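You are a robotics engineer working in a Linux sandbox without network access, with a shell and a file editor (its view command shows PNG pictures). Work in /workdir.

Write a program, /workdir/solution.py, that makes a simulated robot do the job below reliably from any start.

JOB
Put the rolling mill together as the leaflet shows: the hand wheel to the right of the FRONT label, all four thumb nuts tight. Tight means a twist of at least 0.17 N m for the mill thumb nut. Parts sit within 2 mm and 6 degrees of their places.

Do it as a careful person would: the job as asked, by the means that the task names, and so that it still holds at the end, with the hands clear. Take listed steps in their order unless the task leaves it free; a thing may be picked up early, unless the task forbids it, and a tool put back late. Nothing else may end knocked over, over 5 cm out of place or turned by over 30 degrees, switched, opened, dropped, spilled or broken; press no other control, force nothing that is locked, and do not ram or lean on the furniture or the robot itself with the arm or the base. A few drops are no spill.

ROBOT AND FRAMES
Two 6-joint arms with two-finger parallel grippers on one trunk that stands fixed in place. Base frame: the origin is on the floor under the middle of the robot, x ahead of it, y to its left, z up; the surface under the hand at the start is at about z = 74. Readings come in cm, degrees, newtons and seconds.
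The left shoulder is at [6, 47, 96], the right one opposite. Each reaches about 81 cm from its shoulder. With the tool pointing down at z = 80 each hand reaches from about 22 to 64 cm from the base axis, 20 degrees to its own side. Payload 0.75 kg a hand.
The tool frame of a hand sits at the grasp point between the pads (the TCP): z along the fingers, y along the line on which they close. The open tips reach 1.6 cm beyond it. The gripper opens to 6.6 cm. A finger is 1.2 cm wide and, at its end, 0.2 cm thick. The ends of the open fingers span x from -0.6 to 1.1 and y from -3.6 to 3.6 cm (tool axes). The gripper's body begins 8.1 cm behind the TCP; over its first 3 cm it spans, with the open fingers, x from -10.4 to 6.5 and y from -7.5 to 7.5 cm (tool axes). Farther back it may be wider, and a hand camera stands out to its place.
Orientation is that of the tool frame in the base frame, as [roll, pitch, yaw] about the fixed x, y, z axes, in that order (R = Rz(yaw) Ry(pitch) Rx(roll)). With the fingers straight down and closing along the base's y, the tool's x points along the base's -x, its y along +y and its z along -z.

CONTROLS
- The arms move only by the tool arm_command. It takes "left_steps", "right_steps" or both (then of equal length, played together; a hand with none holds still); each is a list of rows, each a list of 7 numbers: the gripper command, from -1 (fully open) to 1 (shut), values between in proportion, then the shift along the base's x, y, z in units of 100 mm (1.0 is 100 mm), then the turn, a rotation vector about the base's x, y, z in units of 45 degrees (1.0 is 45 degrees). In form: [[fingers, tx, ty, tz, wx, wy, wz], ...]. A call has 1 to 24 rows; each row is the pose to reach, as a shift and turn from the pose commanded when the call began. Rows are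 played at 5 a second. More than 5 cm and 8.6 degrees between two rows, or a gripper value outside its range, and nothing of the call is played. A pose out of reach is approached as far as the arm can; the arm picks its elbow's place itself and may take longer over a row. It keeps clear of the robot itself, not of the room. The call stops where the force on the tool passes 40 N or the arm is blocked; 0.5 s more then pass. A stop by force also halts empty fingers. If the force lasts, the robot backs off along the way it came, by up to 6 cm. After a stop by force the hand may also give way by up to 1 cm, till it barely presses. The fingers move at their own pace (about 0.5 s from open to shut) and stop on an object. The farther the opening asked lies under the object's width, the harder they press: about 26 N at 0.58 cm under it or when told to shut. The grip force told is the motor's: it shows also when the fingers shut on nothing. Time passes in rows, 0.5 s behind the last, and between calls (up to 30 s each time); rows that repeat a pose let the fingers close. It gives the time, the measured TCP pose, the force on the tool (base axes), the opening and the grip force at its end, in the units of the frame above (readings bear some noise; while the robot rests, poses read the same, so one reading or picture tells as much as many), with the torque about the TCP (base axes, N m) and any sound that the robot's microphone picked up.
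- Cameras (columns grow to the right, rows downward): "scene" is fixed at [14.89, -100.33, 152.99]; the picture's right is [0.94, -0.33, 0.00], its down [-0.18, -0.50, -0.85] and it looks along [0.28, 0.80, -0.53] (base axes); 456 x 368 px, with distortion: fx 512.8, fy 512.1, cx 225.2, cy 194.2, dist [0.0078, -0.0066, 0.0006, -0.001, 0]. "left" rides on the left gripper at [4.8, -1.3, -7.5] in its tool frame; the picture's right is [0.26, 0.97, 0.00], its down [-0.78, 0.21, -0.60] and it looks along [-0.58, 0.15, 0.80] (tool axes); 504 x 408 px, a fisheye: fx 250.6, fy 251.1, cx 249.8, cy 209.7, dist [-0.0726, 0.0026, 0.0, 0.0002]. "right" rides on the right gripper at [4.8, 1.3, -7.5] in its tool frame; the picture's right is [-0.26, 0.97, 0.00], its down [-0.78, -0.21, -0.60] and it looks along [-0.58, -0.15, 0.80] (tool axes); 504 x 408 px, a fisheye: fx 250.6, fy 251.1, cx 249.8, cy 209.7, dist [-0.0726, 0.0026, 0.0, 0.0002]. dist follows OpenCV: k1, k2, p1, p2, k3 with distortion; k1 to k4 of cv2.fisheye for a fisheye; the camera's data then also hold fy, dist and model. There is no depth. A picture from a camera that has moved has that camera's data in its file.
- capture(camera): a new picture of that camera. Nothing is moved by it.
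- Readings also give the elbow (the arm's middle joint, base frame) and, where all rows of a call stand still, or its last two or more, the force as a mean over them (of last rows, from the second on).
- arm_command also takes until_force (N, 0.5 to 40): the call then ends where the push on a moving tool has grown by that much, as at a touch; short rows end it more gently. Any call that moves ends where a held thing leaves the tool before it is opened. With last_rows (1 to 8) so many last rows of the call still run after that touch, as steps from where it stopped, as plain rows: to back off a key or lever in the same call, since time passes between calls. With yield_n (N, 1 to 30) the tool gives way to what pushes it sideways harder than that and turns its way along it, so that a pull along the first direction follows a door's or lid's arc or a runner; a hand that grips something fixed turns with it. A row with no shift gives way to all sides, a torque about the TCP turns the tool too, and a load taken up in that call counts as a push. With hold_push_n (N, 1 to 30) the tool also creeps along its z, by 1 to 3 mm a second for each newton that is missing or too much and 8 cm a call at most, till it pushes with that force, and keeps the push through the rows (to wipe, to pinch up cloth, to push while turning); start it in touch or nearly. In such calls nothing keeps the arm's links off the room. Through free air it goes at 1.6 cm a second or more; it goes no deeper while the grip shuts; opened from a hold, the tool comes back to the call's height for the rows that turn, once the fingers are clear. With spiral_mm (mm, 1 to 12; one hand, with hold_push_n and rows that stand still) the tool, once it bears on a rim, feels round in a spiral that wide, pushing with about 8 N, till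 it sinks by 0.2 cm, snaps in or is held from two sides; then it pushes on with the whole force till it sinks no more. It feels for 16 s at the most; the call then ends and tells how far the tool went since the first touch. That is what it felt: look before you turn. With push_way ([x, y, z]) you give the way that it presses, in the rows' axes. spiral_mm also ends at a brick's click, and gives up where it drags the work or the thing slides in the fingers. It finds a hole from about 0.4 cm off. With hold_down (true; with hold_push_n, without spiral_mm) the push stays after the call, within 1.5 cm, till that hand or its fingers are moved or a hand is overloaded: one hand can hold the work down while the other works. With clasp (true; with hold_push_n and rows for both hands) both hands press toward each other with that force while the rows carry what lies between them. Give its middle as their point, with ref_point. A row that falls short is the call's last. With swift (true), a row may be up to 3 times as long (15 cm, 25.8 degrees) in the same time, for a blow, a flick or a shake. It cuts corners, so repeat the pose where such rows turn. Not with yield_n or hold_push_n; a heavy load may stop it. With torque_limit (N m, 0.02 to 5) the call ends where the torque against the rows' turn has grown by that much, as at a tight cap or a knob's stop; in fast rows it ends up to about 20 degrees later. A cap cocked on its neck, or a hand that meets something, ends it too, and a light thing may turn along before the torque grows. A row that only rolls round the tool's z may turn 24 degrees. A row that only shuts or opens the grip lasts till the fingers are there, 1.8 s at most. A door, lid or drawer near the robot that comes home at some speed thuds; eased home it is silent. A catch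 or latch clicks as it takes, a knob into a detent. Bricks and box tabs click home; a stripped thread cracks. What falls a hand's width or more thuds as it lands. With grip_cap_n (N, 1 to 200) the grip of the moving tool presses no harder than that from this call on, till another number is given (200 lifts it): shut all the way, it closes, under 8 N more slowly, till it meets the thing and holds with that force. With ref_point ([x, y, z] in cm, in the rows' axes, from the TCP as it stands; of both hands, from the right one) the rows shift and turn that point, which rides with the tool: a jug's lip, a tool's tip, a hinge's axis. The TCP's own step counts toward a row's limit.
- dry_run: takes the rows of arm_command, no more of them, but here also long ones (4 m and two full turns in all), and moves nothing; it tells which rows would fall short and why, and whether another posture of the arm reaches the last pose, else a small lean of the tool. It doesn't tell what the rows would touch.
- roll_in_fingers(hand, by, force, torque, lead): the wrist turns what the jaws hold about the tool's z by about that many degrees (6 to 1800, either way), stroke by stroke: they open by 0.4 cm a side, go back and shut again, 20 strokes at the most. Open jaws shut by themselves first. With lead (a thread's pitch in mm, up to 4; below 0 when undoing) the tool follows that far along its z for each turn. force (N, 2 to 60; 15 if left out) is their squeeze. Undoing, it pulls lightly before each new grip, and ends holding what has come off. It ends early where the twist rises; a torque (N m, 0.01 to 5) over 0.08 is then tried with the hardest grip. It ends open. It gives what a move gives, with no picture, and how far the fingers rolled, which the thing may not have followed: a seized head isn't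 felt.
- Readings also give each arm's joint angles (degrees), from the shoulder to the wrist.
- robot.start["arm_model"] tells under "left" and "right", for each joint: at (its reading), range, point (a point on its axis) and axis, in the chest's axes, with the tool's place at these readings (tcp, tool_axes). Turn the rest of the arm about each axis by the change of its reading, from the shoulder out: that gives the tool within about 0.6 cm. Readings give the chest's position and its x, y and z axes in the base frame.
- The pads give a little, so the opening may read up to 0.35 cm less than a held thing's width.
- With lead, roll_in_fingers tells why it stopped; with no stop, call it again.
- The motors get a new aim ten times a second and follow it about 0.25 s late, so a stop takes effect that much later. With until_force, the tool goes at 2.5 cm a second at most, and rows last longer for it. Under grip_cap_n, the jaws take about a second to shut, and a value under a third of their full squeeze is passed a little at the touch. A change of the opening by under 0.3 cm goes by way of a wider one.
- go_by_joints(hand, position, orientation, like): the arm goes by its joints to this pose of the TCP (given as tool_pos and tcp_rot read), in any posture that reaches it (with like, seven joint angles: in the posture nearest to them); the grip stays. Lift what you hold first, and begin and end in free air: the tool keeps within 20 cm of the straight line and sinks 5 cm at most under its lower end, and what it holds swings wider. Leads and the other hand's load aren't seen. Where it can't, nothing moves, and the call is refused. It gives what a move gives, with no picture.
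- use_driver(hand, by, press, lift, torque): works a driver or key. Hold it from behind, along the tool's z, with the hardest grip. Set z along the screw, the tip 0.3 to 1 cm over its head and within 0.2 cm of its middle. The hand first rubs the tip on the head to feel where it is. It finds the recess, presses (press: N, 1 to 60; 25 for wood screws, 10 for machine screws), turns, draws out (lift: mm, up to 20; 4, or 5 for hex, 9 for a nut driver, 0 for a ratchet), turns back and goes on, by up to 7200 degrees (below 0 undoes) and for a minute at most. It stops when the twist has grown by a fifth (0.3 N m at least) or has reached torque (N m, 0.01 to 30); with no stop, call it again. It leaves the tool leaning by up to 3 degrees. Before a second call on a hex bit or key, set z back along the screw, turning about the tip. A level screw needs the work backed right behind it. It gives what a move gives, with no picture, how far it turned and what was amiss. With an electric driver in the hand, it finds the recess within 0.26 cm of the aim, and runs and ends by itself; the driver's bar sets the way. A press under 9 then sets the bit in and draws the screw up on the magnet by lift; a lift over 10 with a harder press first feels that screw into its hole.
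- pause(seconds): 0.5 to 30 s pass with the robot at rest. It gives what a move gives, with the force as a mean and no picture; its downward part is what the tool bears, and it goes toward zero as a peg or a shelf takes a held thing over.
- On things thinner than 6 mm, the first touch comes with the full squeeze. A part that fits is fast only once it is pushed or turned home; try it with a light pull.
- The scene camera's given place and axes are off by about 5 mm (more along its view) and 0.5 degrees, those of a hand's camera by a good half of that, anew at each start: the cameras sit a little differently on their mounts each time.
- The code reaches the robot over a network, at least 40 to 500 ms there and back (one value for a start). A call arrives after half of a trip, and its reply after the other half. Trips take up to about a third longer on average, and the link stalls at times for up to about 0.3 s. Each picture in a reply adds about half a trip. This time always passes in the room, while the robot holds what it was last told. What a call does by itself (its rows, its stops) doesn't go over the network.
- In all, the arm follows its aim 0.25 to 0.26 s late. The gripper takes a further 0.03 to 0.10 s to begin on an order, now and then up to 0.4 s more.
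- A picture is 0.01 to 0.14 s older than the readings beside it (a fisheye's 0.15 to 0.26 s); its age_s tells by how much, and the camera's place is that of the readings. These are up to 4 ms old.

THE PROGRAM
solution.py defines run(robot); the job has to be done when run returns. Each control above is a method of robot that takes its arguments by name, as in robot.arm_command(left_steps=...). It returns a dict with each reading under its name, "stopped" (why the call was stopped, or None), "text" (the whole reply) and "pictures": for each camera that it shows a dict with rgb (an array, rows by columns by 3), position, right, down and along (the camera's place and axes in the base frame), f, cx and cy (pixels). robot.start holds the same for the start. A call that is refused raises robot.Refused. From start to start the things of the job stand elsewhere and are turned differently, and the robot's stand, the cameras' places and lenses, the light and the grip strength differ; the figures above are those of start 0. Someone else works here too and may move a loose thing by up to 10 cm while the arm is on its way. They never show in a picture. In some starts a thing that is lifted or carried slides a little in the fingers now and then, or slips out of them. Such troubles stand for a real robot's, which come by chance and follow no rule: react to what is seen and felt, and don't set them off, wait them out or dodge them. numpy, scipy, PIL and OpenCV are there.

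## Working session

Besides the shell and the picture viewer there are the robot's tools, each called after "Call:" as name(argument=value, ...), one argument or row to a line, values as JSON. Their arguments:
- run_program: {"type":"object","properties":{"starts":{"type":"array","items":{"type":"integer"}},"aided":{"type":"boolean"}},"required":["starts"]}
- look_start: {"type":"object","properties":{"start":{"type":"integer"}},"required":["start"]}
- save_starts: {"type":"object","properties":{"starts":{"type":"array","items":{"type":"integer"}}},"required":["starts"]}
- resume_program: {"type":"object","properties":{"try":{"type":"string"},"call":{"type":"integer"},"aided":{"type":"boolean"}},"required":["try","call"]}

Start 0 reads:
clock: 0.0
left_tool_pos: [44.54, 33.35, 101.75]
left_tcp_rot: [179.7, -1.2, 179.9]
left_force: [0.6, 0.0, -0.6]
left_wrist_torque: [-0.01, -0.03, 0.02]
left_finger_gap: 6.6
left_finger_force: 0.1
left_joint angles: [19.5, 10.8, 0.0, 84.3, 0.1, 86.2, 19.3]
left_elbow: [16.82, 43.19, 124.4]
right_tool_pos: [34.35, -7.58, 100.43]
right_tcp_rot: [-178.9, -0.8, -179.6]
right_force: [0.1, -0.6, -0.4]
right_wrist_torque: [0.02, 0.03, -0.02]
right_finger_gap: 6.6
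right_finger_force: 0.0
right_joint angles: [54.3, 27.3, 0.0, 61.9, 0.0, 92.3, 53.9]
right_elbow: [17.1, -31.5, 119.9]
chest position: [-0.02, 0.0, 95.98]
chest axes: [[1.0, 0.0004, 0.0], [-0.0004, 1.0, 0.0], [0.0, 0.0, 1.0]]
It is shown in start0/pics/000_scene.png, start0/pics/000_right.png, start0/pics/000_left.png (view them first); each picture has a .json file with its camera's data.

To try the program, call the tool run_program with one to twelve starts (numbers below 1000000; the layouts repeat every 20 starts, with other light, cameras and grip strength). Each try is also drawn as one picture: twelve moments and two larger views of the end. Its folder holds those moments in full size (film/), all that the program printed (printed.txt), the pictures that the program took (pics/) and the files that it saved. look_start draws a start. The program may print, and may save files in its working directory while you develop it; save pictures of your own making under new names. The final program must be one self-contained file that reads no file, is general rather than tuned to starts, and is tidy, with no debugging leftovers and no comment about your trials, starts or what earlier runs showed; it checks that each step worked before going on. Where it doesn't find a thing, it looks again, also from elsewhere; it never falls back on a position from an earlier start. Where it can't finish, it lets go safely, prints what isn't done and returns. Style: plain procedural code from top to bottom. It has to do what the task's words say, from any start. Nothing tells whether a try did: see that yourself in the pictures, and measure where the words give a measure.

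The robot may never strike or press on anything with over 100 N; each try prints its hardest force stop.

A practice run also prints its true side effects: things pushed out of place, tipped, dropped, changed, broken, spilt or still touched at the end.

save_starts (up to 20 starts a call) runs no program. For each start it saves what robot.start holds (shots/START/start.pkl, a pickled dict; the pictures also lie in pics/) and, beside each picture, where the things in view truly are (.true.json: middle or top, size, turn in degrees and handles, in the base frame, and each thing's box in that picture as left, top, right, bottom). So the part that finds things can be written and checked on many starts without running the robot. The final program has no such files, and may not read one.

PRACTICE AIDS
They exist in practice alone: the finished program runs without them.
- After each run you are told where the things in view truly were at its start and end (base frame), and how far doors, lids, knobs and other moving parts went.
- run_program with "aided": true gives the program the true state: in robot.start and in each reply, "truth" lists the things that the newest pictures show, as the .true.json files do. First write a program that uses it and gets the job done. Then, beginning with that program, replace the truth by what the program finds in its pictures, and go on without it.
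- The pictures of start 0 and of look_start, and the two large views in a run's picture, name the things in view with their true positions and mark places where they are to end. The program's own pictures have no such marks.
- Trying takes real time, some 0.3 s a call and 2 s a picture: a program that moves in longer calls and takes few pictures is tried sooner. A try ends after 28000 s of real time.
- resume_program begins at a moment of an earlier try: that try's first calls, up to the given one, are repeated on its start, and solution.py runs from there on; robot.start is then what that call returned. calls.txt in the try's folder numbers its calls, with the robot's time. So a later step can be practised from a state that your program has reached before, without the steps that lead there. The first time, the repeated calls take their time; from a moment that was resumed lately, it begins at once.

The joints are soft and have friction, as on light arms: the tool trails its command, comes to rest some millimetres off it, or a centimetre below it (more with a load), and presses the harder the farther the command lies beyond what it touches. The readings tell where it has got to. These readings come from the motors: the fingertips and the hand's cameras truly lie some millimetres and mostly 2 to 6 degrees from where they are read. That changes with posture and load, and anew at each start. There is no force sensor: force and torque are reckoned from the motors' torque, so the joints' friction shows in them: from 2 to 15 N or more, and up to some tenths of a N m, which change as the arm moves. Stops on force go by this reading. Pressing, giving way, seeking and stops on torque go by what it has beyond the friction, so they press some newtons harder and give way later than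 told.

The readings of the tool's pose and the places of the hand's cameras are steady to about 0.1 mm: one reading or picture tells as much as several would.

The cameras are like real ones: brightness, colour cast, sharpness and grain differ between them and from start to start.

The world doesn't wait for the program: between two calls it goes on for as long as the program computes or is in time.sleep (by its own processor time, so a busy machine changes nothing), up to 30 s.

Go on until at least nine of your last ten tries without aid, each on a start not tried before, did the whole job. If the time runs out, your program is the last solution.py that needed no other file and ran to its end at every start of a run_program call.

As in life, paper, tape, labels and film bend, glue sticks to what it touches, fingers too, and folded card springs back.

```bash
cd /workdir; ls -laR . | head -50; cat start0/pics/*.json; nproc; free -g
```

```text
.:
total 16
drwxr-xr-x  4 agent agent 4096 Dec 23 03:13 .
drwxr-xr-x 22 root  root  4096 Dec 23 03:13 ..
drwxr-xr-x  2 agent agent 4096 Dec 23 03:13 pics
drwxr-xr-x  3 agent agent 4096 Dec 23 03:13 start0

./pics:
total 8
drwxr-xr-x 2 agent agent 4096 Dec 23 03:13 .
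drwxr-xr-x 4 agent agent 4096 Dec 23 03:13 ..

./start0:
total 12
drwxr-xr-x 3 agent agent 4096 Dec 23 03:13 .
drwxr-xr-x 4 agent agent 4096 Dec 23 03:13 ..
drwxr-xr-x 2 agent agent 4096 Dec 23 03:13 pics

./start0/pics:
total 856
drwxr-xr-x 2 agent agent   4096 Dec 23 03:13 .
drwxr-xr-x 3 agent agent   4096 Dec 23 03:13 ..
-rw-r--r-- 1 agent agent    268 Jan  1  1970 000_left.json
-rw-r--r-- 1 agent agent 277129 Jan  1  1970 000_left.png
-rw-r--r-- 1 agent agent    269 Jan  1  1970 000_right.json
-rw-r--r-- 1 agent agent 294863 Jan  1  1970 000_right.png
-rw-r--r-- 1 agent agent    276 Jan  1  1970 000_scene.json
-rw-r--r-- 1 agent agent 278821 Jan  1  1970 000_scene.png
{"position": [39.81, 32.09, 109.29], "right": [-0.2564, 0.9665, 0.0121], "down": [0.7872, 0.2015, 0.5828], "along": [0.5609, 0.159, -0.8125], "f": 250.6, "cx": 249.8, "cy": 209.7, "fy": 251.1, "dist": [-0.0726, 0.0026, 0.0, 0.0002], "model": "fisheye", "age_s": 0.236}{"position": [29.59, -6.13, 108.0], "right": [0.2479, 0.9686, -0.021], "down": [0.7853, -0.1882, 0.5899], "along": [0.5674, -0.1627, -0.8073], "f": 250.6, "cx": 249.8, "cy": 209.7, "fy": 251.1, "dist": [-0.0726, 0.0026, 0.0, 0.0002], "model": "fisheye", "age_s": 0.186}{"position": [14.89, -100.33, 152.99], "right": [0.9426, -0.3338, 0.0], "down": [-0.1776, -0.5016, -0.8467], "along": [0.2826, 0.7981, -0.5321], "f": 512.8, "cx": 225.2, "cy": 194.2, "fy": 512.1, "dist": [0.0078, -0.0066, 0.0006, -0.001, 0], "model": "radial", "age_s": 0.037}2
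               total        used        free      shared  buff/cache   available
Mem:               3           0           3           0           0           3
Swap:              0           0           0
```

View /workdir/start0/pics/000_scene.png

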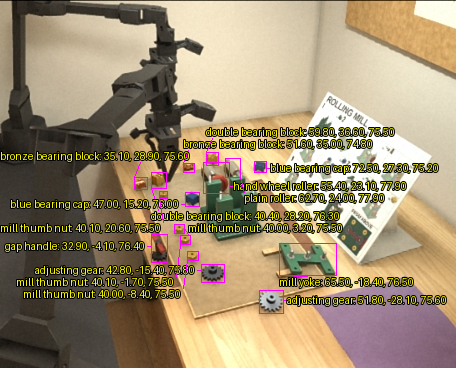

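View /workdir/start0/pics/000_right.png

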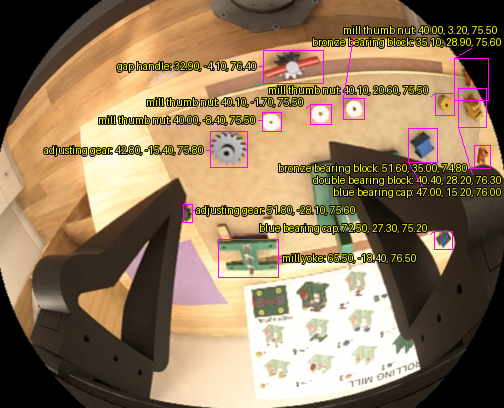

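View /workdir/start0/pics/000_left.png

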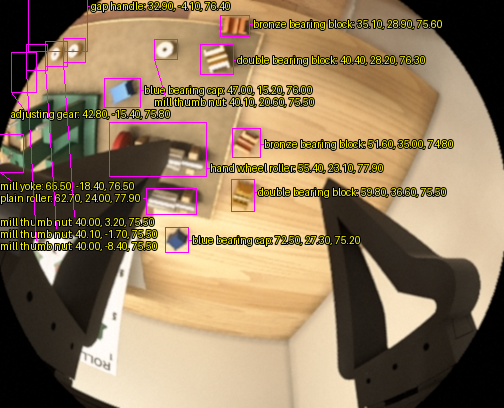

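Call:
save_starts(
  starts=[0,1,2,3,4,5,6,7,8,9,10,11,12,13,14,15,16,17,18,19],
)

```text
shots/0: start.pkl, pics/000_scene.true.json, pics/000_right.true.json, pics/000_left.true.json
shots/1: start.pkl, pics/000_scene.true.json, pics/000_right.true.json, pics/000_left.true.json
shots/2: start.pkl, pics/000_scene.true.json, pics/000_right.true.json, pics/000_left.true.json
shots/3: start.pkl, pics/000_scene.true.json, pics/000_right.true.json, pics/000_left.true.json
shots/4: start.pkl, pics/000_scene.true.json, pics/000_right.true.json, pics/000_left.true.json
shots/5: start.pkl, pics/000_scene.true.json, pics/000_right.true.json, pics/000_left.true.json
shots/6: start.pkl, pics/000_scene.true.json, pics/000_right.true.json, pics/000_left.true.json
shots/7: start.pkl, pics/000_scene.true.json, pics/000_right.true.json, pics/000_left.true.json
shots/8: start.pkl, pics/000_scene.true.json, pics/000_right.true.json, pics/000_left.true.json
shots/9: start.pkl, pics/000_scene.true.json, pics/000_right.true.json, pics/000_left.true.json
shots/10: start.pkl, pics/000_scene.true.json, pics/000_right.true.json, pics/000_left.true.json
shots/11: start.pkl, pics/000_scene.true.json, pics/000_right.true.json, pics/000_left.true.json
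shots/12: start.pkl, pics/000_scene.true.json, pics/000_right.true.json, pics/000_left.true.json
shots/13: start.pkl, pics/000_scene.true.json, pics/000_right.true.json, pics/000_left.true.json
shots/14: start.pkl, pics/000_scene.true.json, pics/000_right.true.json, pics/000_left.true.json
shots/15: start.pkl, pics/000_scene.true.json, pics/000_right.true.json, pics/000_left.true.json
shots/16: start.pkl, pics/000_scene.true.json, pics/000_right.true.json, pics/000_left.true.json
shots/17: start.pkl, pics/000_scene.true.json, pics/000_right.true.json, pics/000_left.true.json
shots/18: start.pkl, pics/000_scene.true.json, pics/000_right.true.json, pics/000_left.true.json
shots/19: start.pkl, pics/000_scene.true.json, pics/000_right.true.json, pics/000_left.true.json
```

Call:
look_start(
  start=1,
)

```text
clock: 0.0
left_tool_pos: [37.28, 18.83, 100.43]
left_tcp_rot: [179.2, -0.9, 179.9]
left_force: [-0.1, 0.2, 0.3]
left_wrist_torque: [-0.01, -0.02, -0.04]
left_finger_gap: 6.6
left_finger_force: 0.1
left_joint angles: [42.0, 13.4, 0.0, 83.1, 0.0, 84.8, 41.8]
left_elbow: [15.4, 38.49, 123.82]
right_tool_pos: [33.35, -11.58, 102.68]
right_tcp_rot: [-179.0, -0.7, -179.8]
right_force: [0.6, -0.1, -1.0]
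right_wrist_torque: [0.01, 0.0, -0.06]
right_finger_gap: 6.6
right_finger_force: 0.0
right_joint angles: [52.4, 18.5, 0.0, 71.3, -0.1, 91.4, 52.1]
right_elbow: [15.31, -35.0, 122.59]
chest position: [-0.01, 0.02, 96.02]
chest axes: [[1.0, 0.0004, 0.0], [-0.0004, 1.0, 0.0], [0.0, 0.0, 1.0]]
pictures: runs/002_start1/pics/000_scene.png, runs/002_start1/pics/000_right.png, runs/002_start1/pics/000_left.png
```

```bash
cd /workdir; ls -R shots/0 runs; cat shots/0/pics/000_scene.true.json; python3 -c "
import pickle,numpy as np
d=pickle.load(open('shots/0/start.pkl','rb'))
def show(d,i=0):
    for k,v in d.items():
        if isinstance(v,dict): print(' '*i,k,':'); show(v,i+2)
        elif isinstance(v,np.ndarray): print(' '*i,k,v.shape,v.dtype)
        else: print(' '*i,k,repr(v))
show(d)
"; python3 -V; pip list 2>/dev/null; which gcc g++ cc
```

```text
runs:
002_start1

runs/002_start1:
pics

runs/002_start1/pics:
000_left.json
000_left.png
000_right.json
000_right.png
000_scene.json
000_scene.png

shots/0:
pics
start.pkl

shots/0/pics:
000_left.json
000_left.png
000_left.true.json
000_right.json
000_right.png
000_right.true.json
000_scene.json
000_scene.png
000_scene.true.json
{"time_s": 0.0, "things": [{"name": "bronze bearing block", "centre": [35.1, 28.9, 75.6], "size": [2.5, 3.4, 1.6], "yaw": -172.0, "tilt": 0, "foot_top_z": [74.8, 76.4], "box": [134, 177, 147, 189]}, {"name": "bronze bearing block", "centre": [51.6, 35.0, 74.8], "size": [2.5, 3.4, 1.6], "yaw": 74.0, "tilt": 0, "foot_top_z": [74.0, 75.6], "box": [183, 163, 194, 172]}, {"name": "hand wheel roller", "centre": [55.4, 23.1, 77.9], "size": [13.4, 5.6, 5.6], "yaw": -90.0, "tilt": 11, "foot_top_z": [74.6, 81.2], "box": [203, 162, 229, 193]}, {"name": "double bearing block", "centre": [40.4, 28.2, 76.3], "size":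 [2.5, 3.4, 3.1], "yaw": 121.0, "tilt": 0, "foot_top_z": [74.8, 77.9], "box": [151, 172, 166, 188]}, {"name": "double bearing block", "centre": [59.8, 36.6, 75.5], "size": [2.5, 3.4, 3.1], "yaw": -94.0, "tilt": 0, "foot_top_z": [74.0, 77.1], "box": [206, 152, 218, 165]}, {"name": "plain roller", "centre": [62.7, 24.0, 77.9], "size": [11.6, 3.0, 3.0], "yaw": -90.0, "tilt": 11, "foot_top_z": [76.1, 79.6], "box": [225, 158, 240, 177]}, {"name": "blue bearing cap", "centre": [47.0, 15.2, 76.0], "size": [2.5, 3.4, 2.4], "yaw": 28.0, "tilt": 0, "foot_top_z": [74.8, 77.2], "box": [185, 192, 199, 206]}, {"name": "blue bearing cap", "centre": [72.5, 27.3, 75.2], "size": [2.5, 3.4, 2.4], "yaw": -128.0, "tilt": 0, "foot_top_z": [74.0, 76.4], "box": [254, 161, 266, 172]}, {"name": "mill yoke", "centre": [65.5, -18.4, 76.5], "size": [10.8, 10.8, 2.7], "yaw": 170.0, "tilt": 11, "foot_top_z": [74.0, 79.0], "box": [279, 243, 336, 275]}, {"name": "adjusting gear", "centre": [42.8, -15.4, 75.8], "size": [5.3, 5.3, 2.0], "yaw": -89.0, "tilt": 0, "foot_top_z": [74.8, 76.8], "box": [201, 264, 224, 282]}, {"name": "adjusting gear", "centre": [51.8, -28.1, 75.6], "size": [5.3, 5.3, 2.0], "yaw": 18.0, "tilt": 13, "foot_top_z": [73.8, 77.3], "box": [259, 290, 283, 313]}, {"name": "gap handle", "centre": [32.9, -4.1, 76.4], "size": [6.8, 4.1, 4.8], "yaw": 97.0, "tilt": 0, "foot_top_z": [74.0, 78.8], "box": [151, 234, 167, 262]}, {"name": "mill thumb nut", "centre": [40.1, 20.6, 75.5], "size": [2.4, 2.3, 1.4], "yaw": 104.0, "tilt": 0, "foot_top_z": [74.8, 76.2], "box": [159, 191, 167, 198]}, {"name": "mill thumb nut", "centre": [40.0, 3.2, 75.5], "size": [2.4, 2.3, 1.4], "yaw": -90.0, "tilt": 0, "foot_top_z": [74.8, 76.2], "box": [174, 224, 184, 233]}, {"name": "mill thumb nut", "centre": [40.1, -1.7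, 75.5], "size": [2.4, 2.3, 1.4], "yaw": -130.0, "tilt": 0, "foot_top_z": [74.8, 76.2], "box": [180, 235, 190, 244]}, {"name": "mill thumb nut", "centre": [40.0, -8.4, 75.5], "size": [2.4, 2.3, 1.4], "yaw": -90.0, "tilt": 0, "foot_top_z": [74.8, 76.2], "box": [187, 251, 198, 260]}]} stopped None
 text 'clock: 0.0\nleft_tool_pos: [44.54, 33.35, 101.75]\nleft_tcp_rot: [179.7, -1.2, 179.9]\nleft_force: [0.6, 0.0, -0.6]\nleft_wrist_torque: [-0.01, -0.03, 0.02]\nleft_finger_gap: 6.6\nleft_finger_force: 0.1\nleft_joint angles: [19.5, 10.8, 0.0, 84.3, 0.1, 86.2, 19.3]\nleft_elbow: [16.82, 43.19, 124.4]\nright_tool_pos: [34.35, -7.58, 100.43]\nright_tcp_rot: [-178.9, -0.8, -179.6]\nright_force: [0.1, -0.6, -0.4]\nright_wrist_torque: [0.02, 0.03, -0.02]\nright_finger_gap: 6.6\nright_finger_force: 0.0\nright_joint angles: [54.3, 27.3, 0.0, 61.9, 0.0, 92.3, 53.9]\nright_elbow: [17.1, -31.5, 119.9]\nchest position: [-0.02, 0.0, 95.98]\nchest axes: [[1.0, 0.0004, 0.0], [-0.0004, 1.0, 0.0], [0.0, 0.0, 1.0]]'
 clock 0.0
 left_tool_pos [44.54, 33.35, 101.75]
 left_tcp_rot [179.7, -1.2, 179.9]
 left_force [0.6, 0.0, -0.6]
 left_wrist_torque [-0.01, -0.03, 0.02]
 left_finger_gap 6.6
 left_finger_force 0.1
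 left_joint angles [19.5, 10.8, 0.0, 84.3, 0.1, 86.2, 19.3]
 left_elbow [16.82, 43.19, 124.4]
 right_tool_pos [34.35, -7.58, 100.43]
 right_tcp_rot [-178.9, -0.8, -179.6]
 right_force [0.1, -0.6, -0.4]
 right_wrist_torque [0.02, 0.03, -0.02]
 right_finger_gap 6.6
 right_finger_force 0.0
 right_joint angles [54.3, 27.3, 0.0, 61.9, 0.0, 92.3, 53.9]
 right_elbow [17.1, -31.5, 119.9]
 chest position [-0.02, 0.0, 95.98]
 chest axes [[1.0, 0.0004, 0.0], [-0.0004, 1.0, 0.0], [0.0, 0.0, 1.0]]
 pictures :
   scene :
     position (3,) float64
     right (3,) float64
     down (3,) float64
     along (3,) float64
     f 512.8
     cx 225.2
     cy 194.2
     fy 512.1
     dist (5,) float64
     model 'radial'
     age_s 0.037
     rgb (368, 456, 3) uint8
   right :
     position (3,) float64
     right (3,) float64
     down (3,) float64
     along (3,) float64
     f 250.6
     cx 249.8
     cy 209.7
     fy 251.1
     dist (4,) float64
     model 'fisheye'
     age_s 0.186
     rgb (408, 504, 3) uint8
   left :
     position (3,) float64
     right (3,) float64
     down (3,) float64
     along (3,) float64
     f 250.6
     cx 249.8
     cy 209.7
     fy 251.1
     dist (4,) float64
     model 'fisheye'
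     age_s 0.236
     rgb (408, 504, 3) uint8
 arm_model :
   left :
     at [19.47, 10.76, 0.0, 84.27, 0.09, 86.23, 19.32]
     range [[-175.0, 175.0], [-104.0, 70.0], [0.0, 0.0], [2.0, 178.0], [-175.0, 175.0], [-105.0, 126.0], [-175.0, 175.0]]
     point [[6.0, 47.0, -4.8], [6.0, 47.0, 0.0], [6.0, 47.0, 0.0], [16.8, 43.18, 28.36], [35.58, 36.54, 26.61], [44.97, 33.22, 25.73], [44.75, 33.28, 15.26]]
     axis [[0.0, 0.0, -1.0], [0.3333, 0.9428, 0.0], [0.0, 0.0, 0.0], [0.3333, 0.9428, 0.0], [-0.9392, 0.332, 0.0877], [0.3332, 0.9429, -0.0015], [0.0212, -0.0059, 0.9998]]
     slides [False, False, False, False, False, False, False]
     tcp [44.56, 33.34, 5.76]
     tool_axes [[-0.9998, 0.0016, 0.0204], [0.0017, 1.0, 0.0059], [-0.0204, 0.0059, -0.9998]]
   right :
     at [54.26, 27.27, 0.0, 61.86, 0.03, 92.29, 53.86]
     range [[-175.0, 175.0], [-104.0, 70.0], [0.0, 0.0], [2.0, 178.0], [-175.0, 175.0], [-105.0, 126.0], [-175.0, 175.0]]
     point [[6.0, -47.0, -4.81], [6.0, -47.0, 0.0], [6.0, -47.0, 0.0], [17.12, -31.55, 23.94], [28.8, -15.32, 24.24], [34.64, -7.2, 24.39], [34.49, -7.41, 13.92]]
     axis [[0.0, 0.0, 1.0], [-0.8116, 0.5842, 0.0], [0.0, 0.0, 0.0], [-0.8116, 0.5842, 0.0], [0.5841, 0.8115, 0.0152], [-0.8116, 0.5842, 0.0006], [-0.015, -0.0198, -0.9997]]
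     slides [False, False, False, False, False, False, False]
     tcp [34.35, -7.6, 4.43]
     tool_axes [[-0.9999, -0.006, 0.0143], [-0.0063, 0.9998, -0.0197], [-0.0142, -0.0198, -0.9997]]
Python 3.13.15which: no gcc in (/usr/local/sbin:/usr/local/bin:/usr/sbin:/usr/bin:/sbin:/bin)
which: no g++ in (/usr/local/sbin:/usr/local/bin:/usr/sbin:/usr/bin:/sbin:/bin)
which: no cc in (/usr/local/sbin:/usr/local/bin:/usr/sbin:/usr/bin:/sbin:/bin)
```

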